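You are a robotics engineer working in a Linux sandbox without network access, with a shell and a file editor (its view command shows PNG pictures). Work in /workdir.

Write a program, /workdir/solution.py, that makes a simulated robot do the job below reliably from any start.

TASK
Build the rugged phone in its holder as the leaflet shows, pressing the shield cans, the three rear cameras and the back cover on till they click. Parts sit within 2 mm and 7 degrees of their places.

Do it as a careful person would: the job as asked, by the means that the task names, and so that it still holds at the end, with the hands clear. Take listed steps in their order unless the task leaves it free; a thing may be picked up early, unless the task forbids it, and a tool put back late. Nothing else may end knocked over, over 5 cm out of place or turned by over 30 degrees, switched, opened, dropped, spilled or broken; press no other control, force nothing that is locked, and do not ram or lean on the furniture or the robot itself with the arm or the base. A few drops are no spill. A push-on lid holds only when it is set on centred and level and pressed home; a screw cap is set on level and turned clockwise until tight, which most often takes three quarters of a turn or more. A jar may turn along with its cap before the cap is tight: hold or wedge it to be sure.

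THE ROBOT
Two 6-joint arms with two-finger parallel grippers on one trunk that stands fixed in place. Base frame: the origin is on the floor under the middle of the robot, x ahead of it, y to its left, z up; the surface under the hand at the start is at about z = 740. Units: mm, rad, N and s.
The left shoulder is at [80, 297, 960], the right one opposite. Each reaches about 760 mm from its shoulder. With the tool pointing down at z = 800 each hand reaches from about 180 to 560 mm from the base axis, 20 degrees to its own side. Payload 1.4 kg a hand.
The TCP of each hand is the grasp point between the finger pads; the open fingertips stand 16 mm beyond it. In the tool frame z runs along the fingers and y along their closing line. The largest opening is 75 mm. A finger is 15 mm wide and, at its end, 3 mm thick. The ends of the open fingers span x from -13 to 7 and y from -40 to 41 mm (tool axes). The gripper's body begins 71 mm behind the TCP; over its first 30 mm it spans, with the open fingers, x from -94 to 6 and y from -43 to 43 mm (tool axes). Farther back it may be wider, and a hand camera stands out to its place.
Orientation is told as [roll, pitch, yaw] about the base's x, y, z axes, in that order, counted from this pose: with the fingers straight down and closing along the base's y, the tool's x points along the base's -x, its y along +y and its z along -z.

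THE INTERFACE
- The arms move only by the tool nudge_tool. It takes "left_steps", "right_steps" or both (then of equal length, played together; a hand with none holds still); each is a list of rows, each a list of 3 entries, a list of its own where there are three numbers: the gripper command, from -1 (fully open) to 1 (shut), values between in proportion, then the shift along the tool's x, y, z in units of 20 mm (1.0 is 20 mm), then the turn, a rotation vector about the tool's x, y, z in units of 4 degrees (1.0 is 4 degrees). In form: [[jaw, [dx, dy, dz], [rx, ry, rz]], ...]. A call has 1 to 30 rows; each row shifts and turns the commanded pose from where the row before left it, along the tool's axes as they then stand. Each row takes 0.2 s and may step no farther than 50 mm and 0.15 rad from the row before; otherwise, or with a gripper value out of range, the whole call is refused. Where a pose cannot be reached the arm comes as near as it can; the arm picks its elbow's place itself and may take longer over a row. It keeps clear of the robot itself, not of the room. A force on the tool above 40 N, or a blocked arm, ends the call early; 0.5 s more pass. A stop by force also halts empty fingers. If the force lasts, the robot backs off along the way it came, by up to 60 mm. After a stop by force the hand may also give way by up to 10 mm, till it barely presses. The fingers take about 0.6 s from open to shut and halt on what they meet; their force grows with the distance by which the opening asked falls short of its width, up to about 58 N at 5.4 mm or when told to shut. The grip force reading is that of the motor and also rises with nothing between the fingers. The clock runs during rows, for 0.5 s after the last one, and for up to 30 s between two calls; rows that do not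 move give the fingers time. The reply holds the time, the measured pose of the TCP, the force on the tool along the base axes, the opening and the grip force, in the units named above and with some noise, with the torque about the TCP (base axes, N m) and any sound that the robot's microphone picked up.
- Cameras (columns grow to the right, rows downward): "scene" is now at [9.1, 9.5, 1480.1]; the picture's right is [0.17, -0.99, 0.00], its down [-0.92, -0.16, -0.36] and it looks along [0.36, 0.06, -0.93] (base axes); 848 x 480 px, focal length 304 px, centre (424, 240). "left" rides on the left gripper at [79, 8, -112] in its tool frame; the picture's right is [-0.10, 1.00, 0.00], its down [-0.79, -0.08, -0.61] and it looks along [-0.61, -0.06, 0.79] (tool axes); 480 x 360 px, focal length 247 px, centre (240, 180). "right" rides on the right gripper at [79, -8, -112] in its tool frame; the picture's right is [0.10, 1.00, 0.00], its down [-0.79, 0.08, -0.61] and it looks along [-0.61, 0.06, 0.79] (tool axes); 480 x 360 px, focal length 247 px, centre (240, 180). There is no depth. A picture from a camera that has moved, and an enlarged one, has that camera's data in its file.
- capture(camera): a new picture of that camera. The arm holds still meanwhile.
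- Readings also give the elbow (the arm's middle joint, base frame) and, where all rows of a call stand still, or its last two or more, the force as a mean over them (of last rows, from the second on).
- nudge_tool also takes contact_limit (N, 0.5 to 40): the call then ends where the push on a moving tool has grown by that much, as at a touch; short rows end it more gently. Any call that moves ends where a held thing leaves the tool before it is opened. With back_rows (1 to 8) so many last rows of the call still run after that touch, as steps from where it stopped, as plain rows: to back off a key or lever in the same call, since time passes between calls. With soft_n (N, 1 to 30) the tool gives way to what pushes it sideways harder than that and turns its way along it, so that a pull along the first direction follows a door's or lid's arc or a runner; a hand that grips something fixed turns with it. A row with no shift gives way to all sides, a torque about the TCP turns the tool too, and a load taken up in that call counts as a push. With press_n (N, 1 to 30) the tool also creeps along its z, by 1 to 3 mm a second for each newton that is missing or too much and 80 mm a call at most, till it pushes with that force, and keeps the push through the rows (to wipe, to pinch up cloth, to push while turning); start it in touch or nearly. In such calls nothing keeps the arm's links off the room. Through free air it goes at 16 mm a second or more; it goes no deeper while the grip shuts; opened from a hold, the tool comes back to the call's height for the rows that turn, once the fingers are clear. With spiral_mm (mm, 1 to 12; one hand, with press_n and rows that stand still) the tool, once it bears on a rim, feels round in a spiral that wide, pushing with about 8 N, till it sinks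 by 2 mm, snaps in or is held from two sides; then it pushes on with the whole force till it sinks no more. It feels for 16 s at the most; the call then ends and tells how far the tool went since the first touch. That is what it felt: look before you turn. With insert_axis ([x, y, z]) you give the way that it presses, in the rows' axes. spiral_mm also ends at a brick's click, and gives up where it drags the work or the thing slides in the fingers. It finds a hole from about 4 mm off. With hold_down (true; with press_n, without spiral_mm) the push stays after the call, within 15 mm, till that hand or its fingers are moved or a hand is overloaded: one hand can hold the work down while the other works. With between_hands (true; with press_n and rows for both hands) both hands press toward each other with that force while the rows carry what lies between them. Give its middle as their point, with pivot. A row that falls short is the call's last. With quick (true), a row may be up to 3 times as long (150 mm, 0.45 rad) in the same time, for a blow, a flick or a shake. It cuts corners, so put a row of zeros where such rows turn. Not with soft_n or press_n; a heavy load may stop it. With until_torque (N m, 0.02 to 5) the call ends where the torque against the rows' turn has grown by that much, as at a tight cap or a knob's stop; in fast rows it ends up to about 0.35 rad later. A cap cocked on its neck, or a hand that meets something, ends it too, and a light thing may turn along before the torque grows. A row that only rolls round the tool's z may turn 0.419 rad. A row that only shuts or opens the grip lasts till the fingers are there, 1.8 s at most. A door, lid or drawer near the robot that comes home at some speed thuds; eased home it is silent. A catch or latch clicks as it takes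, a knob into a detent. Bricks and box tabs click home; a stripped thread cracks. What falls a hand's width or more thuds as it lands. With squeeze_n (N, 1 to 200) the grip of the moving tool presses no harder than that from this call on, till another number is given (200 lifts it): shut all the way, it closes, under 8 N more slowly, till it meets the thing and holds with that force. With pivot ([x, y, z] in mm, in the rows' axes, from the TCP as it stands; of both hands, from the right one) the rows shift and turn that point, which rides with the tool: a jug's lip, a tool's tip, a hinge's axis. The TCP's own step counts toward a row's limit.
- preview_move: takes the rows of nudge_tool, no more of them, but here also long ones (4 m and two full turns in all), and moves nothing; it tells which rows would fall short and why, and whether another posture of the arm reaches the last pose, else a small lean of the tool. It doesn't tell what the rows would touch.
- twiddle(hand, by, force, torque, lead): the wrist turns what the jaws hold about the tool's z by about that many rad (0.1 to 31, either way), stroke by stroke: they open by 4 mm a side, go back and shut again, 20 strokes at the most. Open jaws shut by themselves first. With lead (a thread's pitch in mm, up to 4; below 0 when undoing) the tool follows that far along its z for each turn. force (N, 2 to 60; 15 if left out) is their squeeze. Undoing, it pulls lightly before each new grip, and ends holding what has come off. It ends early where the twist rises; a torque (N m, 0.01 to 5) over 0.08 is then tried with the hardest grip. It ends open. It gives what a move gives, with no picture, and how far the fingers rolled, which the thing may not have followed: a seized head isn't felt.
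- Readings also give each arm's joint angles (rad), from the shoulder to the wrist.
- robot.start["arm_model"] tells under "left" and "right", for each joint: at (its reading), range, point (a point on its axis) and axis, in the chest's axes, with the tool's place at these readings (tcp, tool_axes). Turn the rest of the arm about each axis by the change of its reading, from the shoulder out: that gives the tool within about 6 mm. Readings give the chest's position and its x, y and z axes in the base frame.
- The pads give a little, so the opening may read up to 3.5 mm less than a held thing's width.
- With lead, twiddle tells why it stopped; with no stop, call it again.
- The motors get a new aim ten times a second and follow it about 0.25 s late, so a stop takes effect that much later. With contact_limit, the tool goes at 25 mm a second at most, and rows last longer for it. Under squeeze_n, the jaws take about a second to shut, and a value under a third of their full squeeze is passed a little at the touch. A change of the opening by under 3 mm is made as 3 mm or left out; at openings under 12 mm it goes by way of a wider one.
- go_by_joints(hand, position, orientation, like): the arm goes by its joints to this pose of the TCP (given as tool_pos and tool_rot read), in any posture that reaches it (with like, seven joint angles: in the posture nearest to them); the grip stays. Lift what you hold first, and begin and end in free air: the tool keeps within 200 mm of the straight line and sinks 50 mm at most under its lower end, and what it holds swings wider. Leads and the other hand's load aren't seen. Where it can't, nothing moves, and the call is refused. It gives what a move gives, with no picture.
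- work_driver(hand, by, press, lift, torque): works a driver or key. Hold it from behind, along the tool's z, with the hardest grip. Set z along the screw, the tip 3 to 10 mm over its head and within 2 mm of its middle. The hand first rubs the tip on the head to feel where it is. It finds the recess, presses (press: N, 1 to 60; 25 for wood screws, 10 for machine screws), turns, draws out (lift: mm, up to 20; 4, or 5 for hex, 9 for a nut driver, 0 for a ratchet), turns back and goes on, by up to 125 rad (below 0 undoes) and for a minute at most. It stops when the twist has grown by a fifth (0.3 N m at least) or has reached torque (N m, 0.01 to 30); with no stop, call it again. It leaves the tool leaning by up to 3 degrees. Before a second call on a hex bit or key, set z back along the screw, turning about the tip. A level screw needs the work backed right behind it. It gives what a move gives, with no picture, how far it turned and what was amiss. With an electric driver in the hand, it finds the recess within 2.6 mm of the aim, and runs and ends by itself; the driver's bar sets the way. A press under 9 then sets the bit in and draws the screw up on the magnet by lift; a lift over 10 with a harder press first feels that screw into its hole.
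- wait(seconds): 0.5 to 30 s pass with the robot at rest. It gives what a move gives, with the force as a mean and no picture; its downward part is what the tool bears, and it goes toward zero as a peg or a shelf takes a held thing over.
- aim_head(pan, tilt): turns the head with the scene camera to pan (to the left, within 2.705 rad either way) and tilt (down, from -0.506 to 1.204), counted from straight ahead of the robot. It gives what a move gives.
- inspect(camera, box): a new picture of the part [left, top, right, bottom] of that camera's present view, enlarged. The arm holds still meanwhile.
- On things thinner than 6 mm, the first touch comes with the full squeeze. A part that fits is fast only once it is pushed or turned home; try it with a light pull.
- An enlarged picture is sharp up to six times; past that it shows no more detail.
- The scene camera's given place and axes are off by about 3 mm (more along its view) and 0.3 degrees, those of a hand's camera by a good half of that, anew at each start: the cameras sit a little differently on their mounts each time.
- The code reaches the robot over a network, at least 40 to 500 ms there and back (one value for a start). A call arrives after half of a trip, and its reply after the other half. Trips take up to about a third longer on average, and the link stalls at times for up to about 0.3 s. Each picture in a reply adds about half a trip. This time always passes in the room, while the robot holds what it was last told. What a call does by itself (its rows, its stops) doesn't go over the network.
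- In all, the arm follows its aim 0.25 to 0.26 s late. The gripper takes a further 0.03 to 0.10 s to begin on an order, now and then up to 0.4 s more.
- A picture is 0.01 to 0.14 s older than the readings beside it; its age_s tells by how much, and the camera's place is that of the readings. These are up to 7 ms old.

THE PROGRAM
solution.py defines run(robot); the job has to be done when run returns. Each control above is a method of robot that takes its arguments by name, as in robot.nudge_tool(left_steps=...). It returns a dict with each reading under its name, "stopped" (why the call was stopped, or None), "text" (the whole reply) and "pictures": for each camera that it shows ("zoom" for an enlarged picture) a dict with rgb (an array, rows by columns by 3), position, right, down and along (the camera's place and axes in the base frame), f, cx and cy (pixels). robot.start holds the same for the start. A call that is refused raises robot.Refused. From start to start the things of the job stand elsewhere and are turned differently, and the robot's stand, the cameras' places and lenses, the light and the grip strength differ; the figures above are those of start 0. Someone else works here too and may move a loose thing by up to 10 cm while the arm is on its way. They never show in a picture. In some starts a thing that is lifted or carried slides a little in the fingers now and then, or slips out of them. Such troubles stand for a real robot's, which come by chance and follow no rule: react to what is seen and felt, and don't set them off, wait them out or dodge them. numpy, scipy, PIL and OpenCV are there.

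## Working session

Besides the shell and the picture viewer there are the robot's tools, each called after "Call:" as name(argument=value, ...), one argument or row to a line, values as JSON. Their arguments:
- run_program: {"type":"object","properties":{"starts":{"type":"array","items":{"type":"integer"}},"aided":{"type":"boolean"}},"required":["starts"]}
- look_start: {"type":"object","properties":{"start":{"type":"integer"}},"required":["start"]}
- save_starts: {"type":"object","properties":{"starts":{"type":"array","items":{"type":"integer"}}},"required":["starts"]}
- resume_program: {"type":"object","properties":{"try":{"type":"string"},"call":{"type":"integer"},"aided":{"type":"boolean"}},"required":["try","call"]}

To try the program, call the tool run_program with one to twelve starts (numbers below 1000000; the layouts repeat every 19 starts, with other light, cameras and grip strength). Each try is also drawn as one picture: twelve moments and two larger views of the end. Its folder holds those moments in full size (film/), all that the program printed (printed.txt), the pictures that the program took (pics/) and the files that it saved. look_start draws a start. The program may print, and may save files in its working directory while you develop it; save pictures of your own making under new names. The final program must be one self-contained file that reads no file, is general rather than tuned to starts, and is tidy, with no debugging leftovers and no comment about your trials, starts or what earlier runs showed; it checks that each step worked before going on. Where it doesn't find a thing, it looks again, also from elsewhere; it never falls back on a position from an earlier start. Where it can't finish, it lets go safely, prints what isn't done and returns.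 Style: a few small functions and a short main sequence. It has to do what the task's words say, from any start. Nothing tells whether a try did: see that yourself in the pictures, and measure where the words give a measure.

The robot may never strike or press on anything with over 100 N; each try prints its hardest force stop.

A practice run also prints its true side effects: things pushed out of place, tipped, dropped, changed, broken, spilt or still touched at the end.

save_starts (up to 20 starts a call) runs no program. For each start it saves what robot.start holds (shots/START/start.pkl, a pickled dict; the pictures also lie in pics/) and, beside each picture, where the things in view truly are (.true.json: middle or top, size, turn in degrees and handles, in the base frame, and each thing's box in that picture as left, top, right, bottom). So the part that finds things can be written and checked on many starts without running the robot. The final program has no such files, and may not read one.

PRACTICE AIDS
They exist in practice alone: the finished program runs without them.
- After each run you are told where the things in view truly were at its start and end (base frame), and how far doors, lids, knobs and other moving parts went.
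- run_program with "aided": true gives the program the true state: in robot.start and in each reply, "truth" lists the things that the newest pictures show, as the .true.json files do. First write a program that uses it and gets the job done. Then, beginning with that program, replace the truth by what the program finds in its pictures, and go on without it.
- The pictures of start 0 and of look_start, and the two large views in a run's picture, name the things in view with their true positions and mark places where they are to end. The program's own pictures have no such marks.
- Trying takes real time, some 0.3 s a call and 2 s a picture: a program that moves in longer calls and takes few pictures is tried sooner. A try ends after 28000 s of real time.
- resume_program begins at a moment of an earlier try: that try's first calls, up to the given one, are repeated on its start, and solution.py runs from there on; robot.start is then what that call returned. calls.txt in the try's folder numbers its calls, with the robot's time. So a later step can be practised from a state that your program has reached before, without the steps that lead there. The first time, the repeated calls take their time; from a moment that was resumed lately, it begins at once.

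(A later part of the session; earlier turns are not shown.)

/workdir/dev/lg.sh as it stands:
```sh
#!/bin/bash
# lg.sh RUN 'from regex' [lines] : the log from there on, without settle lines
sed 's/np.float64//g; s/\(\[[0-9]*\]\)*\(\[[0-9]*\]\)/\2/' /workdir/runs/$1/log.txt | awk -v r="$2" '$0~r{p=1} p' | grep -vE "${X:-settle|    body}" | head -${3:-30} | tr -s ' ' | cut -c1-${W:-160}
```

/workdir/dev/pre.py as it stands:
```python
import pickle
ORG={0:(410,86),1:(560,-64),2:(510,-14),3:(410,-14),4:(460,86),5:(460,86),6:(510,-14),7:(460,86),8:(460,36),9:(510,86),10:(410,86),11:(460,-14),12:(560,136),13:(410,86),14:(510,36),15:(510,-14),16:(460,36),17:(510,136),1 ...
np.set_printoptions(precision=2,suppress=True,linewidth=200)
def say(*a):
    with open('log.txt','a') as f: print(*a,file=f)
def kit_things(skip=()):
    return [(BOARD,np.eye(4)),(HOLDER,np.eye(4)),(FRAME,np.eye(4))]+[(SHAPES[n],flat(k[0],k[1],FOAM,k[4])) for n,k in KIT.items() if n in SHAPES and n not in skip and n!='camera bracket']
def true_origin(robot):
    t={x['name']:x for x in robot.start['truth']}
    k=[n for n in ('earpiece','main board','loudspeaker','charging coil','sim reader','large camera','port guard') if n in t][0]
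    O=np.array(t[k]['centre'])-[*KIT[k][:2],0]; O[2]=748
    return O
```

Call:
run_program(
  starts=[136,137,138,139,140,141,142,143,144,145,146,147],
  aided=true,
)

```text
start 136: the program ran to its end; ended at 1026 s after 940 calls; force stops 1, the hardest at 40 N; side effects: rp top bracket is still touched; picture: runs/071_start136/film.png
truly, at the start (base frame, mm): earpiece middle [453.0, 211.0, 759.0], turned 0.0 degrees; selfie camera middle [453.0, 261.0, 759.0], turned -90.0 degrees; headphone socket middle [453.0, 308.0, 759.0], turned -90.0 degrees; loudspeaker middle [453.0, -269.0, 759.0], turned -90.0 degrees; vibration motor middle [453.0, -329.0, 759.0], turned -90.0 degrees; sim reader middle [388.0, -269.0, 759.0], turned 0.0 degrees; antenna strip middle [398.0, -329.0, 759.0], turned -90.0 degrees; antenna strip middle [353.0, -329.0, 759.0], turned -90.0 degrees; main board middle [413.0, 146.0, 758.0], turned -90.0 degrees; camera bracket middle [239.0, 233.0, 751.0], turned 78.0 degrees; charge port board middle [283.0, -269.0, 758.0], turned -90.0 degrees; port guard middle [283.0, -329.0, 759.0], turned -90.0 degrees; flat battery middle [423.0, -182.0, 760.0], turned -90.0 degrees; charging coil middle [288.0, -184.0, 758.0], turned -90.0 degrees; long shield can middle [383.0, 211.0, 758.0], turned -90.0 degrees; short shield can middle [383.0, 261.0, 758.0], turned 0.0 degrees
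truly, at the end (base frame, mm): earpiece middle [410.0, 60.0, 767.0], turned -90.0 degrees; loudspeaker middle [453.0, -269.0, 759.0], turned -90.0 degrees; vibration motor middle [453.0, -329.0, 759.0], turned -90.0 degrees; sim reader middle [388.0, -269.0, 759.0], turned 0.0 degrees; antenna strip middle [398.0, -329.0, 759.0], turned -90.0 degrees; antenna strip middle [353.0, -329.0, 759.0], turned -90.0 degrees; main board middle [409.0, 33.0, 768.0], turned -89.0 degrees; camera bracket middle [274.0, 345.0, 958.0], turned 1.0 degrees; charge port board middle [283.0, -269.0, 758.0], turned -90.0 degrees; port guard middle [283.0, -329.0, 759.0], turned -90.0 degrees; flat battery middle [423.0, -182.0, 760.0], turned -90.0 degrees; charging coil middle [288.0, -184.0, 758.0], turned -90.0 degrees; long shield can middle [393.0, 23.0, 770.0], turned -89.0 degrees; short shield can middle [423.0, 23.0, 770.0], turned -89.0 degrees; large camera middle [386.0, 39.0, 772.0], turned -90.0 degrees; medium camera middle [410.0, 40.0, 772.0], turned -89.0 degrees
Stopped because the camera bracket is not to be found. Not fitted: camera bracket, loudspeaker, vibration motor, sim reader, charge port board, port guard, far antenna strip, near antenna strip, battery, charging coil, back cover.

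start 137: the program ran to its end; ended at 1386 s after 721 calls; force stops 0; side effects: none; picture: runs/071_start137/film.png
truly, at the start (base frame, mm): earpiece middle [503.0, 311.0, 759.0], turned 0.0 degrees; selfie camera middle [503.0, 361.0, 759.0], turned -90.0 degrees; headphone socket middle [503.0, 408.0, 759.0], turned -90.0 degrees; loudspeaker middle [503.0, -169.0, 759.0], turned -90.0 degrees; vibration motor middle [503.0, -229.0, 759.0], turned -90.0 degrees; sim reader middle [438.0, -169.0, 759.0], turned 0.0 degrees; antenna strip middle [448.0, -229.0, 759.0], turned -90.0 degrees; antenna strip middle [403.0, -229.0, 759.0], turned -90.0 degrees; main board middle [463.0, 246.0, 758.0], turned -90.0 degrees; camera bracket middle [379.0, 231.0, 753.0], turned 175.0 degrees; charge port board middle [333.0, -169.0, 758.0], turned -90.0 degrees; port guard middle [333.0, -229.0, 759.0], turned -90.0 degrees; flat battery middle [473.0, -82.0, 760.0], turned -90.0 degrees; charging coil middle [338.0, -84.0, 758.0], turned -90.0 degrees; long shield can middle [433.0, 311.0, 758.0], turned -90.0 degrees; short shield can middle [433.0, 361.0, 758.0], turned 0.0 degrees
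truly, at the end (base frame, mm): rugged back cover middle [460.0, 86.0, 775.0], turned -90.0 degrees; phone job board middle [398.0, 86.0, 752.0], turned -90.0 degrees; rugged phone frame middle [460.0, 86.0, 767.0], turned -90.0 degrees

start 138: the program ran to its end; ended at 1536 s after 920 calls; force stops 0; side effects: none; picture: runs/071_start138/film.png
truly, at the start (base frame, mm): earpiece middle [503.0, 311.0, 759.0], turned 0.0 degrees; selfie camera middle [503.0, 361.0, 759.0], turned -90.0 degrees; headphone socket middle [503.0, 408.0, 759.0], turned -90.0 degrees; loudspeaker middle [503.0, -169.0, 759.0], turned -90.0 degrees; vibration motor middle [503.0, -229.0, 759.0], turned -90.0 degrees; sim reader middle [438.0, -169.0, 759.0], turned 0.0 degrees; antenna strip middle [448.0, -229.0, 759.0], turned -90.0 degrees; antenna strip middle [403.0, -229.0, 759.0], turned -90.0 degrees; main board middle [463.0, 246.0, 758.0], turned -90.0 degrees; camera bracket middle [438.0, 424.0, 751.0], turned -64.0 degrees; charge port board middle [333.0, -169.0, 758.0], turned -90.0 degrees; port guard middle [333.0, -229.0, 759.0], turned -90.0 degrees; flat battery middle [473.0, -82.0, 760.0], turned -90.0 degrees; charging coil middle [338.0, -84.0, 758.0], turned -90.0 degrees; long shield can middle [433.0, 311.0, 758.0], turned -90.0 degrees; short shield can middle [433.0, 361.0, 758.0], turned 0.0 degrees
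truly, at the end (base frame, mm): rugged back cover middle [460.0, 86.0, 775.0], turned -90.0 degrees; phone job board middle [398.0, 86.0, 752.0], turned -90.0 degrees; rugged phone frame middle [460.0, 86.0, 767.0], turned -90.0 degrees

start 139: the program ran to its end; ended at 1559 s after 823 calls; force stops 0; side effects: none; picture: runs/071_start139/film.png
truly, at the start (base frame, mm): earpiece middle [553.0, 211.0, 759.0], turned 0.0 degrees; selfie camera middle [553.0, 261.0, 759.0], turned -90.0 degrees; headphone socket middle [553.0, 308.0, 759.0], turned -90.0 degrees; loudspeaker middle [553.0, -269.0, 759.0], turned -90.0 degrees; vibration motor middle [553.0, -329.0, 759.0], turned -90.0 degrees; sim reader middle [488.0, -269.0, 759.0], turned 0.0 degrees; antenna strip middle [498.0, -329.0, 759.0], turned -90.0 degrees; antenna strip middle [453.0, -329.0, 759.0], turned -90.0 degrees; main board middle [513.0, 146.0, 758.0], turned -90.0 degrees; camera bracket middle [295.0, 186.0, 751.0], turned -35.0 degrees; charge port board middle [383.0, -269.0, 758.0], turned -90.0 degrees; port guard middle [383.0, -329.0, 759.0], turned -90.0 degrees; flat battery middle [523.0, -182.0, 760.0], turned -90.0 degrees; charging coil middle [388.0, -184.0, 758.0], turned -90.0 degrees; long shield can middle [483.0, 211.0, 758.0], turned -90.0 degrees; short shield can middle [483.0, 261.0, 758.0], turned 0.0 degrees
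truly, at the end (base frame, mm): earpiece middle [511.0, 60.0, 767.0], turned -90.0 degrees; selfie camera middle [536.0, 60.0, 767.0], turned -90.0 degrees; headphone socket middle [484.0, 60.0, 767.0], turned -90.0 degrees; main board middle [511.0, 33.0, 768.0], turned -90.0 degrees; camera bracket middle [510.0, 34.0, 771.0], turned -90.0 degrees; large camera middle [488.0, 40.0, 772.0], turned -89.0 degrees; medium camera middle [512.0, 40.0, 772.0], turned -90.0 degrees; small camera middle [533.0, 40.0, 772.0], turned -90.0 degrees; rugged back cover middle [511.0, -14.0, 775.0], turned -90.0 degrees

start 140: the program ran to its end; ended at 1580 s after 1076 calls; force stops 0; side effects: none; picture: runs/071_start140/film.png
truly, at the start (base frame, mm): earpiece middle [503.0, 311.0, 759.0], turned 0.0 degrees; selfie camera middle [503.0, 361.0, 759.0], turned -90.0 degrees; headphone socket middle [503.0, 408.0, 759.0], turned -90.0 degrees; loudspeaker middle [503.0, -169.0, 759.0], turned -90.0 degrees; vibration motor middle [503.0, -229.0, 759.0], turned -90.0 degrees; sim reader middle [438.0, -169.0, 759.0], turned 0.0 degrees; antenna strip middle [448.0, -229.0, 759.0], turned -90.0 degrees; antenna strip middle [403.0, -229.0, 759.0], turned -90.0 degrees; main board middle [463.0, 246.0, 758.0], turned -90.0 degrees; camera bracket middle [282.0, 428.0, 751.0], turned 118.0 degrees; charge port board middle [333.0, -169.0, 758.0], turned -90.0 degrees; port guard middle [333.0, -229.0, 759.0], turned -90.0 degrees; flat battery middle [473.0, -82.0, 760.0], turned -90.0 degrees; charging coil middle [338.0, -84.0, 758.0], turned -90.0 degrees; long shield can middle [433.0, 311.0, 758.0], turned -90.0 degrees; short shield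 can middle [433.0, 361.0, 758.0], turned 0.0 degrees
truly, at the end (base frame, mm): rugged back cover middle [460.0, 86.0, 775.0], turned -90.0 degrees; phone job board middle [398.0, 86.0, 752.0], turned -90.0 degrees; rugged phone frame middle [460.0, 86.0, 767.0], turned -90.0 degrees

start 141: the program ran to its end; ended at 1401 s after 823 calls; force stops 0; side effects: none; picture: runs/071_start141/film.png
truly, at the start (base frame, mm): earpiece middle [503.0, 261.0, 759.0], turned 0.0 degrees; selfie camera middle [503.0, 311.0, 759.0], turned -90.0 degrees; headphone socket middle [503.0, 358.0, 759.0], turned -90.0 degrees; loudspeaker middle [503.0, -219.0, 759.0], turned -90.0 degrees; vibration motor middle [503.0, -279.0, 759.0], turned -90.0 degrees; sim reader middle [438.0, -219.0, 759.0], turned 0.0 degrees; antenna strip middle [448.0, -279.0, 759.0], turned -90.0 degrees; antenna strip middle [403.0, -279.0, 759.0], turned -90.0 degrees; main board middle [463.0, 196.0, 758.0], turned -90.0 degrees; camera bracket middle [299.0, 296.0, 751.0], turned -106.0 degrees; charge port board middle [333.0, -219.0, 758.0], turned -90.0 degrees; port guard middle [333.0, -279.0, 759.0], turned -90.0 degrees; flat battery middle [473.0, -132.0, 760.0], turned -90.0 degrees; charging coil middle [338.0, -134.0, 758.0], turned -90.0 degrees; long shield can middle [433.0, 261.0, 758.0], turned -90.0 degrees; short shield can middle [433.0, 311.0, 758.0], turned 0.0 degrees
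truly, at the end (base frame, mm): rugged back cover middle [460.0, 36.0, 775.0], turned -90.0 degrees; phone job board middle [398.0, 36.0, 752.0], turned -90.0 degrees

start 142: the program ran to its end; ended at 1638 s after 829 calls; force stops 0; side effects: none; picture: runs/071_start142/film.png
truly, at the start (base frame, mm): earpiece middle [553.0, 311.0, 759.0], turned 0.0 degrees; selfie camera middle [553.0, 361.0, 759.0], turned -90.0 degrees; headphone socket middle [553.0, 408.0, 759.0], turned -90.0 degrees; loudspeaker middle [553.0, -169.0, 759.0], turned -90.0 degrees; vibration motor middle [553.0, -229.0, 759.0], turned -90.0 degrees; sim reader middle [488.0, -169.0, 759.0], turned 0.0 degrees; antenna strip middle [498.0, -229.0, 759.0], turned -90.0 degrees; antenna strip middle [453.0, -229.0, 759.0], turned -90.0 degrees; main board middle [513.0, 246.0, 758.0], turned -90.0 degrees; camera bracket middle [338.0, 270.0, 753.0], turned 122.0 degrees; charge port board middle [383.0, -169.0, 758.0], turned -90.0 degrees; port guard middle [383.0, -229.0, 759.0], turned -90.0 degrees; flat battery middle [523.0, -82.0, 760.0], turned -90.0 degrees; charging coil middle [388.0, -84.0, 758.0], turned -90.0 degrees; long shield can middle [483.0, 311.0, 758.0], turned -90.0 degrees; short shield can middle [483.0, 361.0, 758.0], turned 0.0 degrees
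truly, at the end (base frame, mm): rugged back cover middle [510.0, 86.0, 775.0], turned -90.0 degrees; phone job board middle [448.0, 86.0, 752.0], turned -90.0 degrees; rugged phone frame middle [510.0, 86.0, 767.0], turned -90.0 degrees

start 143: the program ran to its end; ended at 1335 s after 823 calls; force stops 0; side effects: none; picture: runs/071_start143/film.png
truly, at the start (base frame, mm): earpiece middle [453.0, 311.0, 759.0], turned 0.0 degrees; selfie camera middle [453.0, 361.0, 759.0], turned -90.0 degrees; headphone socket middle [453.0, 408.0, 759.0], turned -90.0 degrees; loudspeaker middle [453.0, -169.0, 759.0], turned -90.0 degrees; vibration motor middle [453.0, -229.0, 759.0], turned -90.0 degrees; sim reader middle [388.0, -169.0, 759.0], turned 0.0 degrees; antenna strip middle [398.0, -229.0, 759.0], turned -90.0 degrees; antenna strip middle [353.0, -229.0, 759.0], turned -90.0 degrees; main board middle [413.0, 246.0, 758.0], turned -90.0 degrees; camera bracket middle [209.0, 226.0, 751.0], turned -126.0 degrees; charge port board middle [283.0, -169.0, 758.0], turned -90.0 degrees; port guard middle [283.0, -229.0, 759.0], turned -90.0 degrees; flat battery middle [423.0, -82.0, 760.0], turned -90.0 degrees; charging coil middle [288.0, -84.0, 758.0], turned -90.0 degrees; long shield can middle [383.0, 311.0, 758.0], turned -90.0 degrees; short shield can middle [383.0, 361.0, 758.0], turned 0.0 degrees
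truly, at the end (base frame, mm): rugged back cover middle [410.0, 86.0, 775.0], turned -90.0 degrees; phone job board middle [348.0, 86.0, 752.0], turned -90.0 degrees; rugged phone frame middle [410.0, 86.0, 767.0], turned -90.0 degrees

start 144: the program ran to its end; ended at 1327 s after 780 calls; force stops 0; side effects: none; picture: runs/071_start144/film.png
truly, at the start (base frame, mm): earpiece middle [503.0, 211.0, 759.0], turned 0.0 degrees; selfie camera middle [503.0, 261.0, 759.0], turned -90.0 degrees; headphone socket middle [503.0, 308.0, 759.0], turned -90.0 degrees; loudspeaker middle [503.0, -269.0, 759.0], turned -90.0 degrees; vibration motor middle [503.0, -329.0, 759.0], turned -90.0 degrees; sim reader middle [438.0, -269.0, 759.0], turned 0.0 degrees; antenna strip middle [448.0, -329.0, 759.0], turned -90.0 degrees; antenna strip middle [403.0, -329.0, 759.0], turned -90.0 degrees; main board middle [463.0, 146.0, 758.0], turned -90.0 degrees; camera bracket middle [290.0, 271.0, 751.0], turned -139.0 degrees; charge port board middle [333.0, -269.0, 758.0], turned -90.0 degrees; port guard middle [333.0, -329.0, 759.0], turned -90.0 degrees; flat battery middle [473.0, -182.0, 760.0], turned -90.0 degrees; charging coil middle [338.0, -184.0, 758.0], turned -90.0 degrees; long shield can middle [433.0, 211.0, 758.0], turned -90.0 degrees; short shield can middle [433.0, 261.0, 758.0], turned 0.0 degrees
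truly, at the end (base frame, mm): loudspeaker middle [439.0, -71.0, 767.0], turned -90.0 degrees; antenna strip middle [427.0, -48.0, 767.0], turned -90.0 degrees; charging coil middle [460.0, -25.0, 773.0], turned -90.0 degrees; rugged back cover middle [460.0, -14.0, 775.0], turned -90.0 degrees

start 145: the program ran to its end; ended at 2400 s after 1257 calls; force stops 0; side effects: none; picture: runs/071_start145/film.png
truly, at the start (base frame, mm): earpiece middle [603.0, 361.0, 759.0], turned 0.0 degrees; selfie camera middle [603.0, 411.0, 759.0], turned -90.0 degrees; headphone socket middle [603.0, 458.0, 759.0], turned -90.0 degrees; loudspeaker middle [603.0, -119.0, 759.0], turned -90.0 degrees; vibration motor middle [603.0, -179.0, 759.0], turned -90.0 degrees; sim reader middle [538.0, -119.0, 759.0], turned 0.0 degrees; antenna strip middle [548.0, -179.0, 759.0], turned -90.0 degrees; antenna strip middle [503.0, -179.0, 759.0], turned -90.0 degrees; main board middle [563.0, 296.0, 758.0], turned -90.0 degrees; camera bracket middle [541.0, 451.0, 751.0], turned 120.0 degrees; charge port board middle [433.0, -119.0, 758.0], turned -90.0 degrees; port guard middle [433.0, -179.0, 759.0], turned -90.0 degrees; flat battery middle [573.0, -32.0, 760.0], turned -90.0 degrees; charging coil middle [438.0, -34.0, 758.0], turned -90.0 degrees; long shield can middle [533.0, 361.0, 758.0], turned -90.0 degrees; short shield can middle [533.0, 411.0, 758.0], turned 0.0 degrees
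truly, at the end (base frame, mm): rugged back cover middle [561.0, 136.0, 775.0], turned -90.0 degrees; phone job board middle [498.0, 136.0, 752.0], turned -90.0 degrees; rugged phone frame middle [561.0, 136.0, 767.0], turned -90.0 degrees

start 146: the program ran to its end; ended at 1076 s after 928 calls; force stops 0; side effects: none; picture: runs/071_start146/film.png
truly, at the start (base frame, mm): earpiece middle [453.0, 311.0, 759.0], turned 0.0 degrees; selfie camera middle [453.0, 361.0, 759.0], turned -90.0 degrees; headphone socket middle [453.0, 408.0, 759.0], turned -90.0 degrees; loudspeaker middle [453.0, -169.0, 759.0], turned -90.0 degrees; vibration motor middle [453.0, -229.0, 759.0], turned -90.0 degrees; sim reader middle [388.0, -169.0, 759.0], turned 0.0 degrees; antenna strip middle [398.0, -229.0, 759.0], turned -90.0 degrees; antenna strip middle [353.0, -229.0, 759.0], turned -90.0 degrees; main board middle [413.0, 246.0, 758.0], turned -90.0 degrees; camera bracket middle [220.0, 344.0, 751.0], turned 178.0 degrees; charge port board middle [283.0, -169.0, 758.0], turned -90.0 degrees; port guard middle [283.0, -229.0, 759.0], turned -90.0 degrees; flat battery middle [423.0, -82.0, 760.0], turned -90.0 degrees; charging coil middle [288.0, -84.0, 758.0], turned -90.0 degrees; long shield can middle [383.0, 311.0, 758.0], turned -90.0 degrees; short shield can middle [383.0, 361.0, 758.0], turned 0.0 degrees
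truly, at the end (base frame, mm): loudspeaker middle [453.0, -169.0, 759.0], turned -90.0 degrees; vibration motor middle [453.0, -229.0, 759.0], turned -90.0 degrees; sim reader middle [388.0, -169.0, 759.0], turned 0.0 degrees; antenna strip middle [398.0, -229.0, 759.0], turned -90.0 degrees; antenna strip middle [353.0, -229.0, 759.0], turned -90.0 degrees; main board middle [409.0, 133.0, 768.0], turned -90.0 degrees; camera bracket middle [403.0, 155.0, 774.0], turned -93.0 degrees; charge port board middle [283.0, -169.0, 758.0], turned -90.0 degrees; port guard middle [283.0, -229.0, 759.0], turned -90.0 degrees; flat battery middle [423.0, -82.0, 760.0], turned -90.0 degrees; charging coil middle [288.0, -84.0, 758.0], turned -90.0 degrees; long shield can middle [393.0, 122.0, 770.0], turned -90.0 degrees; large camera middle [386.0, 139.0, 772.0], turned -89.0 degrees; rugged back cover middle [251.0, 117.0, 760.0], turned -45.0 degrees; phone job board middle [348.0, 86.0, 752.0], turned -90.0 degrees; rugged phone frame middle [410.0, 86.0, 767.0], turned -90.0 degrees
Stopped because the camera bracket is not to be found. Not fitted: camera bracket, loudspeaker, vibration motor, sim reader, charge port board, port guard, far antenna strip, near antenna strip, battery, charging coil, back cover.

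start 147: the program ran to its end; ended at 1473 s after 798 calls; force stops 0; side effects: none; picture: runs/071_start147/film.png
truly, at the start (base frame, mm): earpiece middle [553.0, 261.0, 759.0], turned 0.0 degrees; selfie camera middle [553.0, 311.0, 759.0], turned -90.0 degrees; headphone socket middle [553.0, 358.0, 759.0], turned -90.0 degrees; loudspeaker middle [553.0, -219.0, 759.0], turned -90.0 degrees; vibration motor middle [553.0, -279.0, 759.0], turned -90.0 degrees; sim reader middle [488.0, -219.0, 759.0], turned 0.0 degrees; antenna strip middle [498.0, -279.0, 759.0], turned -90.0 degrees; antenna strip middle [453.0, -279.0, 759.0], turned -90.0 degrees; main board middle [513.0, 196.0, 758.0], turned -90.0 degrees; camera bracket middle [464.0, 213.0, 756.0], turned 73.0 degrees; charge port board middle [383.0, -219.0, 758.0], turned -90.0 degrees; port guard middle [383.0, -279.0, 759.0], turned -90.0 degrees; flat battery middle [523.0, -132.0, 760.0], turned -90.0 degrees; charging coil middle [388.0, -134.0, 758.0], turned -90.0 degrees; long shield can middle [483.0, 261.0, 758.0], turned -90.0 degrees; short shield can middle [483.0, 311.0, 758.0], turned 0.0 degrees
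truly, at the end (base frame, mm): rugged back cover middle [510.0, 36.0, 775.0], turned -90.0 degrees
```

```bash
cd /workdir; python3 dev/fin.py 071 | sed "s/'[a-z ]* unseen',\? \?//g"; ls runs | tail -15; wc -l src/*.py
```

```text
071_start136 ['loudspeaker@97/97 [  64.  -198.5   -8. ] yaw 0 tilt 0', 'vibration motor@97/97 [  38.  -258.5   -8. ] yaw 0 tilt 0', 'sim reader@97/97 [ -48.2 -198.5   -7. ] yaw 90 tilt 0', 'camera bracket@97/97 [-137.   311.5  187. ] yaw 91 tilt 38', 'charge port board@97/97 [-127. -181.  -10.] yaw 0 tilt 0', 'port guard@97/97 [-127. -241.  -11.] yaw 0 tilt 0', 'antenna strip+ unseen', 'antenna strip- unseen', 'flat battery@97/97 [  13. -160.   -7.] yaw 0 tilt 0', 'charging coil@97/97 [-122. -160.  -15.] yaw 0 tilt 0', ]
071_start137 []
071_start138 ['rugged back cover@108/154 [-160.  -22.  -15.] yaw -13 tilt 0']
071_start139 ['small camera@49/178 [-119.5  268.   -12. ] yaw 0 tilt 0', ]
071_start140 ['medium camera@9/173 [-98. 221. -12.] yaw 0 tilt 0', 'rugged back cover@85/173 [-169.   24.  -15.] yaw -174 tilt 0']
071_start141 []
071_start142 []
071_start143 []
071_start144 []
071_start145 []
071_start146 ['loudspeaker@88/88 [  64.  -198.5   -8. ] yaw 0 tilt 0', 'vibration motor@88/88 [  38.  -258.5   -8. ] yaw 0 tilt 0', 'sim reader@88/88 [ -48.2 -198.5   -7. ] yaw 90 tilt 0', 'camera bracket@88/88 [-7.  21.5  3. ] yaw -3 tilt 22', 'charge port board@88/88 [-127. -181.  -10.] yaw 0 tilt 0', 'port guard@88/88 [-127. -241.  -11.] yaw 0 tilt 0', 'antenna strip+ unseen', 'antenna strip- unseen', 'flat battery@88/88 [  13. -160.   -7.] yaw 0 tilt 0', 'charging coil@88/88 [-122. -160.  -15.] yaw 0 tilt 0', 'small camera@60/88 [-119.5  268.   -12. ] yaw 0 tilt 0', 'rugged back cover@76/88 [-159.   31.  -15.] yaw 45 tilt 0']
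071_start147 []
070_start133
070_start134
070_start135
071_start136
071_start137
071_start138
071_start139
071_start140
071_start141
071_start142
071_start143
071_start144
071_start145
071_start146
071_start147
    8 src/a_head.py
  151 src/b_model.py
   44 src/c_geom.py
  315 src/d_vision.py
  364 src/e_arm.py
  171 src/f_plan.py
  384 src/g_job.py
 1437 total
```

```bash
cd /workdir; dev/lg.sh 071_start136 '^camera bracket' 80; echo ------; dev/lg.sh 071_start146 '^camera bracket' 80
```

```text
camera bracket left 270 5 cost 8.42 [3 3] clock 678.2
[67] see [0.99 0.99] 0.84 [-0.04 -0.74 0.02] [-0.3 -0. -0.4] ev 0.59
[69] see [0.98 0.98] 0.2 [-1.09 0.8 -0. ] [-0. -0. -1.6] ev 0.32
 crept [-1.19 0.11 2.52]
STOP stopped in row 1 (left hand): the force on the tool passed its limit at 40 N (the readings are from after the stop); the commanded pose is now the measured
FAILED camera bracket stopped in row 1 (left hand): the force on the tool passed its limit at 40 N (the readings are from after the stop); the commanded pose is
[74] examined camera bracket [0.03 0.01 0.03 0. ] [-177.14 250.99 17.69] 170.2 lean 7.8 evidence -0.73 
 not found: this is not the camera bracket
[75] search camera bracket [-170.62 247.18 0. ] 0.439 [-260.62 139.49 0. ] 90
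 not found: a place is out of reach
[76] search camera bracket [-150 260 0] 0.628 [-206.15 127.69 0. ] 102
[81] examined camera bracket [0.04 0.02 0.03 0.02] [-219.88 124.91 10.37] 99.1 lean 21.3 evidence -0.29 
 not found: this is not the camera bracket
[82] search camera bracket [-150 90 0] 0.561 [-243.08 -16.15 0. ] 90
 not found: a place is out of reach
[83] search camera bracket [ 0 260 0] 0.547 [110.77 164.62 0. ] -180
[88] examined camera bracket [0. 0. 0. 0.] [ 4.29 213.39 197.24] 180.0 lean 0.0 evidence 0.0 
 not found: this is not the camera bracket
[89] search camera bracket [ 0 90 0] 0.538 [104.62 -3.85 0. ] -180
[94] examined camera bracket [0.08 0.01 0.1 0.01] [117.79 0.84 10.91] -163.9 lean 15.5 evidence -0.64 
 not found: this is not the camera bracket
[95] search camera bracket [-150 -90 0] 0.617 [-240. -190. 0.] 90
 not found: the robot's body is in the way
[96] search camera bracket [ 0 -90 0] 0.12 [14.62 69.23 0. ] -180
 not found: nothing here looks like the camera bracket
[97] search camera bracket [-150 -260 0] 0.228 [-243.85 -172.31 0. ] 90
 not found: the robot's body is in the way
[98] search camera bracket [ 0 -260 0] 0.047 [-120.77 -156.92 0. ] -180
 not found: nothing here looks like the camera bracket
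GAVE UP the camera bracket is not to be found
------
camera bracket left 90 -20 cost 14.64 [3 3] clock 724.5
[66] see [1. 1.] 0.68 [-0.5 0.54 0.01] [0.1 0. 0. ] ev 0.58
[68] see [1. 1.] 0.71 [ 0.13 -0.25 -0. ] [-0. -0. 0.] ev 0.46
[70] see [1. 1.] 0.71 [-0.01 0.02 -0.01] [-0. -0. 0.3] ev 0.47
 gripped 71.5 of 72 in hand [ 0.48 0.08 -0.04] [-0.08 0.12 -0.08]
STOP stopped in row 23 (left hand): the held thing left the tool; the commanded pose is now the measured one [-2. 0.3 1.5] 47.2 stopped in row 23 (left hand): t
FAILED camera bracket stopped in row 23 (left hand): the held thing left the tool; the commanded pose is now the measured one [('left', 17.2), ('right', 75.0)] 
 laying aside camera bracket 16.479894594068877 [-160. 240. 0.]
 released [0. 0. 0.] [ 0.22 0.32 -0.05] 0.0
[75] examined camera bracket [0. 0. 0. 0.] [-168.21 237.59 11.25] -74.0 lean 10.3 evidence -0.85 
 not found: this is not the camera bracket
[76] search camera bracket [-159.64 240.42 0. ] 0.306 [-242.71 291.96 0. ] 90
 not found: a place is out of reach
[77] search camera bracket [-150 260 0] 0.075 [ 10. 156.15 0. ] 0
 not found: nothing here looks like the camera bracket
[78] search camera bracket [-150 90 0] 0.368 [-242.31 166.15 0. ] 90
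 not found: the robot's body is in the way
[79] search camera bracket [ 0 260 0] 0.032 [156.92 162.31 0. ] 96
 not found: nothing here looks like the camera bracket
[80] search camera bracket [ 0 90 0] 0.678 [ 2.31 68.46 0. ] 0
[85] examined camera bracket [0.19 0.13 0.2 0.15] [-9.74 70.7 21.35] 179.7 lean 10.6 evidence 0.31 
 not found: this is not the camera bracket
[86] search camera bracket [-150 -90 0] 0.377 [-242.31 -50. 0. ] 90
 not found: the robot's body is in the way
[87] search camera bracket [ 0 -90 0] 0.155 [14.62 65.38 0. ] -180
 not found: nothing here looks like the camera bracket
[88] search camera bracket [-150 -260 0] 0.339 [-243.08 -262.31 0. ] 90
 not found: the robot's body is in the way
[89] search camera bracket [ 0 -260 0] 0.048 [-160. -173.08 0. ] -60
 not found: nothing here looks like the camera bracket
GAVE UP the camera bracket is not to be found
```

```bash
cd /workdir; cat src/g_job.py
```

```text
# ---------------------------------------------------------------- finding

# How far a part may be from where it is expected, along and about its axes.
RESTING, LEFT, LOOSE = (3, 3, 0.05, 0.3, 0.3, 8), (1, 1, 0.2, 2, 2, 3), (6, 6, 6, 12, 12, 8)
CLEAR = 0.4
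STATIONS = [np.array([x, y, 0]) for x in (-150, 0) for y in (-260, -90, 90, 260)]


class Bench:
    """The arms, what lies where in the mat frame, and the grip on the part that is in a hand."""

    def __init__(self, robot):
        self.robot, self.arms = robot, [Arm(robot, side) for side in ('left', 'right')]
        self.grip, self.just_found, self.detours = None, None, Counter()
        self.where = {name: kit_place(name) for name in KIT}

    def things(self, *skip):
        return [(solids, np.eye(4)) for solids in (BOARD, HOLDER, FRAME)] + [(SHAPES[name], T) for name, T in self.where.items() if name not in skip]

    def goal(self, name):
        place, base = PARTS[name][:2]
        return (self.where[base] if base else np.eye(4)) @ pose(place)

    def in_place(self, name, T=None):
        off = inv(self.goal(name)) @ (self.where[name] if T is None else T)
        return np.hypot(*off[:2, 3]) < PLAY.get(name, 1.8) and -2.5 < off[2, 3] < 1.9 + (name in CLICKS) and lean_of(off) < 6 and abs(yaw_of(off)) < 6

    def take(self, arm):
        """Gets the other arm out of the way of one that is to work over the mat."""
        for other in self.arms:
            if other is not arm:
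                other.park()


def find_mat(bench):
    """Finds the mat with the scene camera, before or after the arms make way, or else with a hand's, and tells the arms where it is."""
    whole, found = BOARD + HOLDER + FRAME, []
    for camera, lean, needed in (('scene', 0.1, 0.55), ('scene', 0.1, 0.35), ('left', 4, 0.35), ('right', 4, 0.35)):
        picture = bench.robot.capture(camera=camera)['pictures'][camera]
        view = View(picture, camera_pose(picture))
        guess = search(whole, view, [], (480, 0, 748), 420, 0.3, 3)[1]
        found += [locate(whole, guess @ flat(0, 0, 0, yaw), [view], [], (10, 10, 1, lean, lean, 2), 10) for yaw in (0, 180)]
        mat, share = max(found, key=lambda match: match[1])
        say('mat', camera, mat[:3, 3], round(yaw_of(mat), 2), np.array([match[1] for match in found]))
        for arm in bench.arms:
            arm.park()
        if share > needed:
            for arm in bench.arms:
                arm.errors[9:] = *mat[:3, 3], yaw_of(mat)
            return
    raise Failed('the mat is not in sight')


def lookout(arm):
    """A pose high over the mat on an arm's own side."""
    return best_hand([arm], (-60, 130 if arm.side == 'left' else -130, 90), (0, 0, 0))[1]


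def take_bearings(bench, arm):
    bench.take(arm)
    arm.go(lookout(arm), 75)
    arm.look(bench.things())
    say('first look', arm.side, np.array(arm.share), arm.errors)


def calibrate(bench, arm):
    """Corrects the mount of an arm's camera by how it shows the fingertips over bare mat, at spot after spot till two agree."""
    bench.take(arm)
    start, eyes = lookout(arm), []
    hand = pose((0, 0, 36), start[:3, :3])
    eye, tips = carry(hand, arm.mount[:3, 3]), carry(hand, FINGERTIPS)
    behind = np.vstack([eye + (tip - eye) * eye[2] / (eye[2] - tip[2]) + patch((34, 30), 8) for tip in tips])
    hands = [pose(spot) @ hand for spot in SPOTS if bare(bench.things(), spot + behind)]
    costs = strain(arm, hands) + [np.linalg.norm((hand - start)[:3, 3]) / 100 for hand in hands]
    for k in np.argsort(costs)[:24:3]:
        with suppress(Failed):
            arm.go(hands[k], 75)
            arm.look(bench.things())
            eye = arm.find_eye()
            eyes += [eye] * (eye is not None)
        if any(np.linalg.norm(other - eyes[-1]) < 0.6 for other in eyes[:-1]):
            break
    if not eyes:
        raise Failed('the fingertips are not clear in the pictures')
    arm.mount = pose(np.median(eyes, 0), arm.mount[:3, :3])
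    arm.cov[:6, :6] += np.eye(6) * 0.01 ** 2
    arm.look(bench.things())


def look_at(bench, arm, name, T):
    """A wide and an enlarged view of a part that is expected at a pose."""
    size = extent(name)
    return arm.look(bench.things(name), [(SHAPES[name], T)], (carry(T, (0, 0, size[2] / 2)), max(70, 1.4 * size.max())))


def go_over(bench, point, spot):
    """Takes an open hand to where a point lies at a spot of the hand's frame, and gives its arm."""
    arm, hand = best_hand(bench.arms, point, spot)
    bench.take(arm)
    arm.go(hand, 75)
    return arm


def survey(bench, name, point):
    """Looks down round a point from high up, and gives the pose of the best match for a part."""
    view = go_over(bench, point, (35, 0, -210)).look(bench.things(), close=(point, 380))[1]
    score, T = search(SHAPES[name], view, bench.things(), point, 160, 1.3, 6)
    say('  search', name, point, round(score, 3), T[:3, 3], round(yaw_of(T)))
    if score < 0.16:
        raise Lost('nothing here looks like the ' + name)
    ray = T[:3, 3] - view.T[:3, 3]
    return pose(ray / ray[2] * max(heights(bench.things(), T[None, :3, 3])[0], 0)) @ T


def resting(name, T, things):
    """The pose in which a part would lie on the things, level or leaning, over the place of a given pose."""
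    points = patch(extent(name)[:2] - 2, 4)
    ground = heights(things, carry(flat(*T[:2, 3], 0, yaw_of(T)), points))
    a, b, z = linprog((0, 0, 1), -(points + (0, 0, 1)), -ground, bounds=[(-0.6, 0.6), (-0.6, 0.6), (None, None)]).x
    return flat(*T[:2, 3], z, yaw_of(T)) @ pose(rotation=turn('xy', *np.degrees(np.arctan((b, -a)))))


def buried(name, T, things):
    """Whether a part at a pose would be sunk in the things: all of its underside, or a good share of its top."""
    points = patch(extent(name)[:2] - 2, 4)
    top = heights([(SHAPES[name], np.eye(4))], points)
    under, over = carry(T, points), carry(T, np.c_[points[:, :2], top][top > 0])
    return np.mean(heights(things, under) > under[:, 2] + 2.5) > 0.8 or np.mean(heights(things, over) > over[:, 2] + 1.5) > 0.2


def identify(name, guess, last, goal, views, others):
    """The pose of a loose part near a guess, by wide and enlarged views in turn: of those that look alike, the one nearest to its last."""
    solids, close = SHAPES[name], views[1::2]
    starts = [guess @ pose(rotation=turn('xy', *lean)) for lean in ((0, 0), (20, 0), (-20, 0), (0, 9), (0, -9))]
    starts += [resting(name, guess @ flat(0, 0, 0, yaw), others) for yaw in (0, -20, 20)]
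    found = [locate(solids, T, close, others, LEFT) for T in (guess, goal) if np.linalg.norm((T - guess)[:2, 3]) < 20]
    found += [locate(solids, T @ flat(0, 0, 0, yaw), close, others, LOOSE, 15) for T in starts for yaw in (0, 180)]
    T = max(found, key=lambda match: match[1] + evidence(solids, match[0], close, others) - buried(name, match[0], others))[0]
    found = [locate(solids, T @ flat(0, 0, 0, yaw), views, others, LOOSE) for yaw in range(0, 360, 90)]
    T, share = max(found, key=lambda match: match[1] - abs(yaw_of(inv(last) @ match[0])) / 3000)
    say('   examined', name, np.array([t[1] for t in found]), T[:3, 3], round(yaw_of(T), 1), 'lean', round(lean_of(T), 1), 'evidence', round(evidence(solids, T, close, others), 2), 'buried' * int(buried(name, T, others)))
    needed = 0.5 if np.linalg.norm((T - last)[:2, 3]) < 5 else 0.7
    if evidence(solids, T, close, others) < max(0, needed - share) or share < 0.32 or buried(name, T, others):
        raise Lost('this is not the ' + name)
    ground = heights(others, carry(T, patch(extent(name)[:2] - 2, 4))).max()
    if lean_of(T) < 3 + 40 / extent(name).max() and abs(T[2, 3] - ground) < 1.5:
        T, share = locate(solids, flat(*T[:2, 3], ground, yaw_of(T)), views, others, RESTING)
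        say('   level', round(share, 2), T[:3, 3], round(yaw_of(T), 1))
    return T


def find(bench, name, last, likely=False):
    """Searches for a part till it has been seen closely from two sides: at its last place if that is likely, round it, then all over the mat."""
    bench.where.pop(name, None)
    near = last[:3, 3] * (1, 1, 0)
    for point in [None] * likely + sorted([near, *STATIONS], key=lambda point: np.linalg.norm(point - near)):
        try:
            guess = last if point is None else survey(bench, name, point)
            views = join(look_at(bench, go_over(bench, guess[:3, 3], (-10, 40 * s, -55)), name, guess) for s in SIDES)
            bench.where[name] = identify(name, guess, last, bench.goal(name), views, bench.things())
            bench.just_found = name
            return
        except Failed as why:
            say('  not found:', why)
    raise Failed('the %s is not to be found' % name)


def see(bench, arm, name, spread):
    """Looks at a part where it was last known to be. Gives the evidence that it is there, and notes just where if that is clear."""
    solids, T, others = SHAPES[name], bench.where[name], bench.things(name)
    views = look_at(bench, arm, name, T)
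    near, far = (locate(solids, T, views, others, spread, reach) for reach in (0, 5))
    found, share = far if far[1] > max(near[1] + 0.12, 0.45) else near
    if name in (FLAT if spread is RESTING else PLAY):
        sized = locate(solids, found, views, others, (3, 3, 1.5, *spread[3:]))
        if sized[1] > share and not bench.in_place(name, sized[0]):
            found, share = sized
    say('    see', np.array(arm.share), round(near[1], 2), brief(inv(T) @ near[0]), *(('|', round(far[1], 2), brief(inv(T) @ far[0])) if far[1] > near[1] + 0.05 else ()), 'ev', round(evidence(solids, found, views[1:], others), 2))
    there = evidence(solids, found, views[1:], others) + 0.55 * (share > 0.45)
    bench.where[name] = found if there > CLEAR else T
    return there


# ---------------------------------------------------------------- handling

def pick(bench, grip):
    """Takes a part into the hand."""
    arm, name = grip.arm, grip.name
    bench.take(arm)
    opening = min(grip.width + grip.gaps[0], 75)
    arm.go(above(bench.where[name] @ grip.hand, 14), opening)
    sure, bench.just_found = bench.just_found == name, None
    for attempt in range(8):
        # Once it has been seen, the fingers may hide it.
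        if see(bench, arm, name, RESTING) < (-0.2 if attempt or sure else CLEAR):
            raise Lost('the %s is not where it was' % name)
        target, leeway = bench.where[name] @ grip.hand, 1 + attempt / 7
        if arm.settle(target, np.array([1.2, 2, 0.45]) * leeway, 3):
            with suppress(Stopped):
                arm.grip(0, squeeze_n=30)
                if abs(arm.miss(target)[2]) < leeway:
                    break
            # The joints have crept while the fingers shut: the part is set back before they open.
            say('  crept', arm.miss(target))
            with suppress(Stopped):
                arm.bear(target, 2)
            arm.grip(opening)
    else:
        raise Failed('the fingers do not get round the ' + name)
    bench.grip = grip
    # The fingers have centred the part between them, and squared it unless it is round.
    off = step_of(inv(grip.axes) @ grip.hand @ inv(arm.pose()) @ bench.where[name] @ grip.axes)
    grip.held = inv(grip.hand) @ grip.axes @ step_pose(off * (1, 0, 1, 1, 1, name in ROUND)) @ inv(grip.axes)
    say('  gripped', round(arm.width, 2), 'of', grip.width, 'in hand', off[:3], np.degrees(off[3:]))
    if not grip.holds():
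        raise Lost('the fingers missed the ' + name)


def see_held(bench, grip):
    """Checks that the part is still in the hand, and gives its pose by a fresh look."""
    arm = grip.arm
    if not grip.holds():
        raise Lost('the %s has slipped out' % grip.name)
    views = look_at(bench, arm, grip.name, arm.pose() @ grip.held)
    say('    in hand', in_hand(bench, grip, views))
    return arm.pose() @ grip.held


def put(bench, grip, goal):
    """Carries the held part to a goal and lowers it there, anew till it has gone all the way down."""
    arm, name, target, refusals = grip.arm, grip.name, goal @ inv(grip.held), 0
    rim = max(heights(bench.things(name), carry(goal, patch(extent(name)[:2] + 4, 1.5))).max() - goal[2, 3], 0)
    seated = max(overlap(bench.things(name), target, grip.width, 0) + 1, 2.3 if name in CLICKS else 1.7)
    level, slant, hover = CARRY + max(grip.axes[2, 3] - 3, 0), SLANTS.get(name, 0), rim + max(3.5, rim / 2)
    arm.go(above(target, hover + 4.5), 0, level)
    see_held(bench, grip)
    for attempt in range(12):
        arm.settle(arm.over(target, hover, slant), (0.8, 0.8, 1.5) if rim > 5 else (1.2, 1.2, 1.5))
        arm.bear(above(target, 0.5), 4, slant)
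        off = inv(goal) @ see_held(bench, grip)
        aside = np.abs(off[:2, 3]).max()
        say('  down', attempt, 'rim', round(rim, 1), round(seated, 1), np.array(arm.share), brief(off), 'F', arm.force, 'snapped' * arm.snapped, 'width', arm.width)
        if arm.snapped or goal[2, 3] <= FOAM or -2.5 < off[2, 3] < seated + refusals / 3 and aside < 1 + attempt / 8:
            return
        refusals += aside < 1
        if refusals == 3:
            break
    raise Failed('the %s does not seat' % name)


def release(bench):
    """Lets go of the held part and lifts the hand off it."""
    grip, bench.grip = bench.grip, None
    arm = grip.arm
    bench.where[grip.name] = arm.pose() @ grip.held
    a = arm.pose()
    arm.grip(min(max(grip.width, arm.width) + grip.gaps[1], 75))
    say('  released', np.zeros(3), (arm.pose() - a)[:3, 3], round(arm.width - arm.jaw, 1))
    arm.lift(14)


def lay_aside(bench):
    """After a mishap: lets go of what a hand still holds, on a free place if it can, and else right under the hand."""
    grip = bench.grip
    arm, name, things = grip.arm, grip.name, bench.things(grip.name)
    T, last = arm.pose() @ grip.held, bench.where[name]
    with suppress(Failed):
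        if arm.width > 2.5 and (abs(T[2, 3] - last[2, 3]) > 3 or np.linalg.norm((T - last)[:2, 3]) > 8):
            cost, _, place = stopover(bench.arms, name, [grip], T[:3, 3], bench.goal(name), things)
            say('  laying aside', name, cost, place is not None and place[:3, 3])
            if cost < np.inf:
                put(bench, grip, place)
    T = arm.pose() @ grip.held
    fall = min(heights(things, carry(T, patch(extent(name)[:2] - 4, 2))).max() - T[2, 3], 0)
    with suppress(Failed):
        if arm.width > 2.5:
            arm.bear(above(arm.pose(), fall), 2)
    with suppress(Failed):
        release(bench)
    bench.where[name] = above(T, fall)


def move(bench, name, aside=False):
    """Takes a part to its goal, or one leg toward it. After a mishap it finds the part again instead."""
    grip = None
    try:
        detour = -1000 if aside else 3 + 3 * bench.detours[name]
        grip, place = plan(bench.arms, name, bench.where[name], bench.goal(name), bench.things(name), detour)
        say(name, grip.arm.side, grip.yaw, grip.tilt, 'cost', round(grip.cost, 2), grip.gaps, '' if place[2, 3] > FOAM else ('via', place[:3, 3], yaw_of(place)), 'clock', grip.arm.reply['clock'])
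        pick(bench, grip)
        put(bench, grip, place)
        release(bench)
        # Let go, a part sinks to its seat; one that has yet to click stays a little above it.
        T, fitted = bench.where[name], place[2, 3] > FOAM
        bench.detours[name] += not fitted
        bench.where[name] = flat(*T[:2, 3], place[2, 3] + 1.2 * (fitted and name in CLICKS and not grip.arm.snapped), yaw_of(T))
        if see(bench, grip.arm, name, LEFT) < CLEAR or fitted and not bench.in_place(name):
            say('  left', brief(inv(place) @ bench.where[name]))
            raise Lost('the %s lies amiss' % name)
        say('  left', brief(inv(place) @ bench.where[name]))
    except Failed as why:
        say('FAILED', name, why, [(arm.side, arm.width) for arm in bench.arms], bench.grip is not None)
        if grip and not isinstance(why, Lost):
            grip.arm.setbacks[name, grip.yaw] += 1
        if bench.grip:
            lay_aside(bench)
        find(bench, name, bench.where[name], likely=True)


def press(bench, name):
    """Presses on a part with the shut fingers, harder each time, till it clicks. Tells whether it is home."""
    arm, hand = best_hand(bench.arms, carry(bench.where[name], (0, 0, extent(name)[2])), (-5, 0, 0), TILTS[TILTS > 0])
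    bench.take(arm)
    arm.go(above(hand, 10), 0)
    forces, rests = [15, 22, 30, 42, 60], []
    for _ in range(10):
        look_at(bench, arm, name, bench.where[name])
        arm.settle(arm.over(hand, 4), (1.5, 1.5, 1.5), 3)
        arm.bear(hand, 3)
        miss = arm.miss(hand) + (0, 0, (bench.where[name] - bench.goal(name))[2, 3])
        say('  on', miss, 'snapped' * arm.snapped)
        if np.hypot(*miss[:2]) < 2 and not arm.snapped:
            rests.append(miss[2])
            arm.push(forces.pop(0))
        arm.lift(10)
        if arm.snapped or not forces:
            break
    # A part that lies as deep as its seat and takes the hardest push has clicked unheard.
    return arm.snapped or not forces and np.mean(rests) < 0.7


# ---------------------------------------------------------------- the job

def uncover(bench, name):
    """Lays aside on the mat whatever leans on a part."""
    for other in 3 * list(bench.where):
        T = bench.where[other]
        if other != name and lean_of(T) > 3 and (heights([(SHAPES[name], bench.where[name])], carry(T, patch(extent(other)[:2] + 4, 3))) > 0).any():
            say('clearing', other)
            move(bench, other, aside=True)


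def fit_part(bench, name):
    """Puts one part in its place in the phone, and clicks it in if it is of that kind."""
    uncover(bench, name)
    for arm in bench.arms:
        arm.snapped = False
    for _ in range(10):
        move(bench, name)
        if name not in CLICKS and bench.in_place(name):
            return
        with suppress(Failed):
            if name in CLICKS and (any(arm.snapped for arm in bench.arms) or bench.in_place(name) and press(bench, name)):
                bench.where[name] = bench.goal(name)
                return
        say('AGAIN', name, brief(inv(bench.goal(name)) @ bench.where[name]))
    raise Failed('the %s does not go in' % name)


def run(robot):
    bench, todo = Bench(robot), list(PARTS)
    try:
        find_mat(bench)
        bracket = bench.where.pop('camera bracket')
        for arm in bench.arms:
            take_bearings(bench, arm)
        find(bench, 'back cover', pose(2 * MAT_MIDDLE))
        find(bench, 'camera bracket', bracket)
        for arm in bench.arms[::-1]:
            calibrate(bench, arm)
        while todo:
            fit_part(bench, todo[0])
            say('DONE', todo[0], round(time.time() - T0))
            todo.pop(0)
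    except (Failed, robot.Refused) as why:
        print('Stopped because %s. Not fitted: %s.' % (why, ', '.join(todo)))
        say('GAVE UP', why)
        if bench.grip:
            lay_aside(bench)
    for arm in bench.arms:
        with suppress(Failed):
            arm.park()
```

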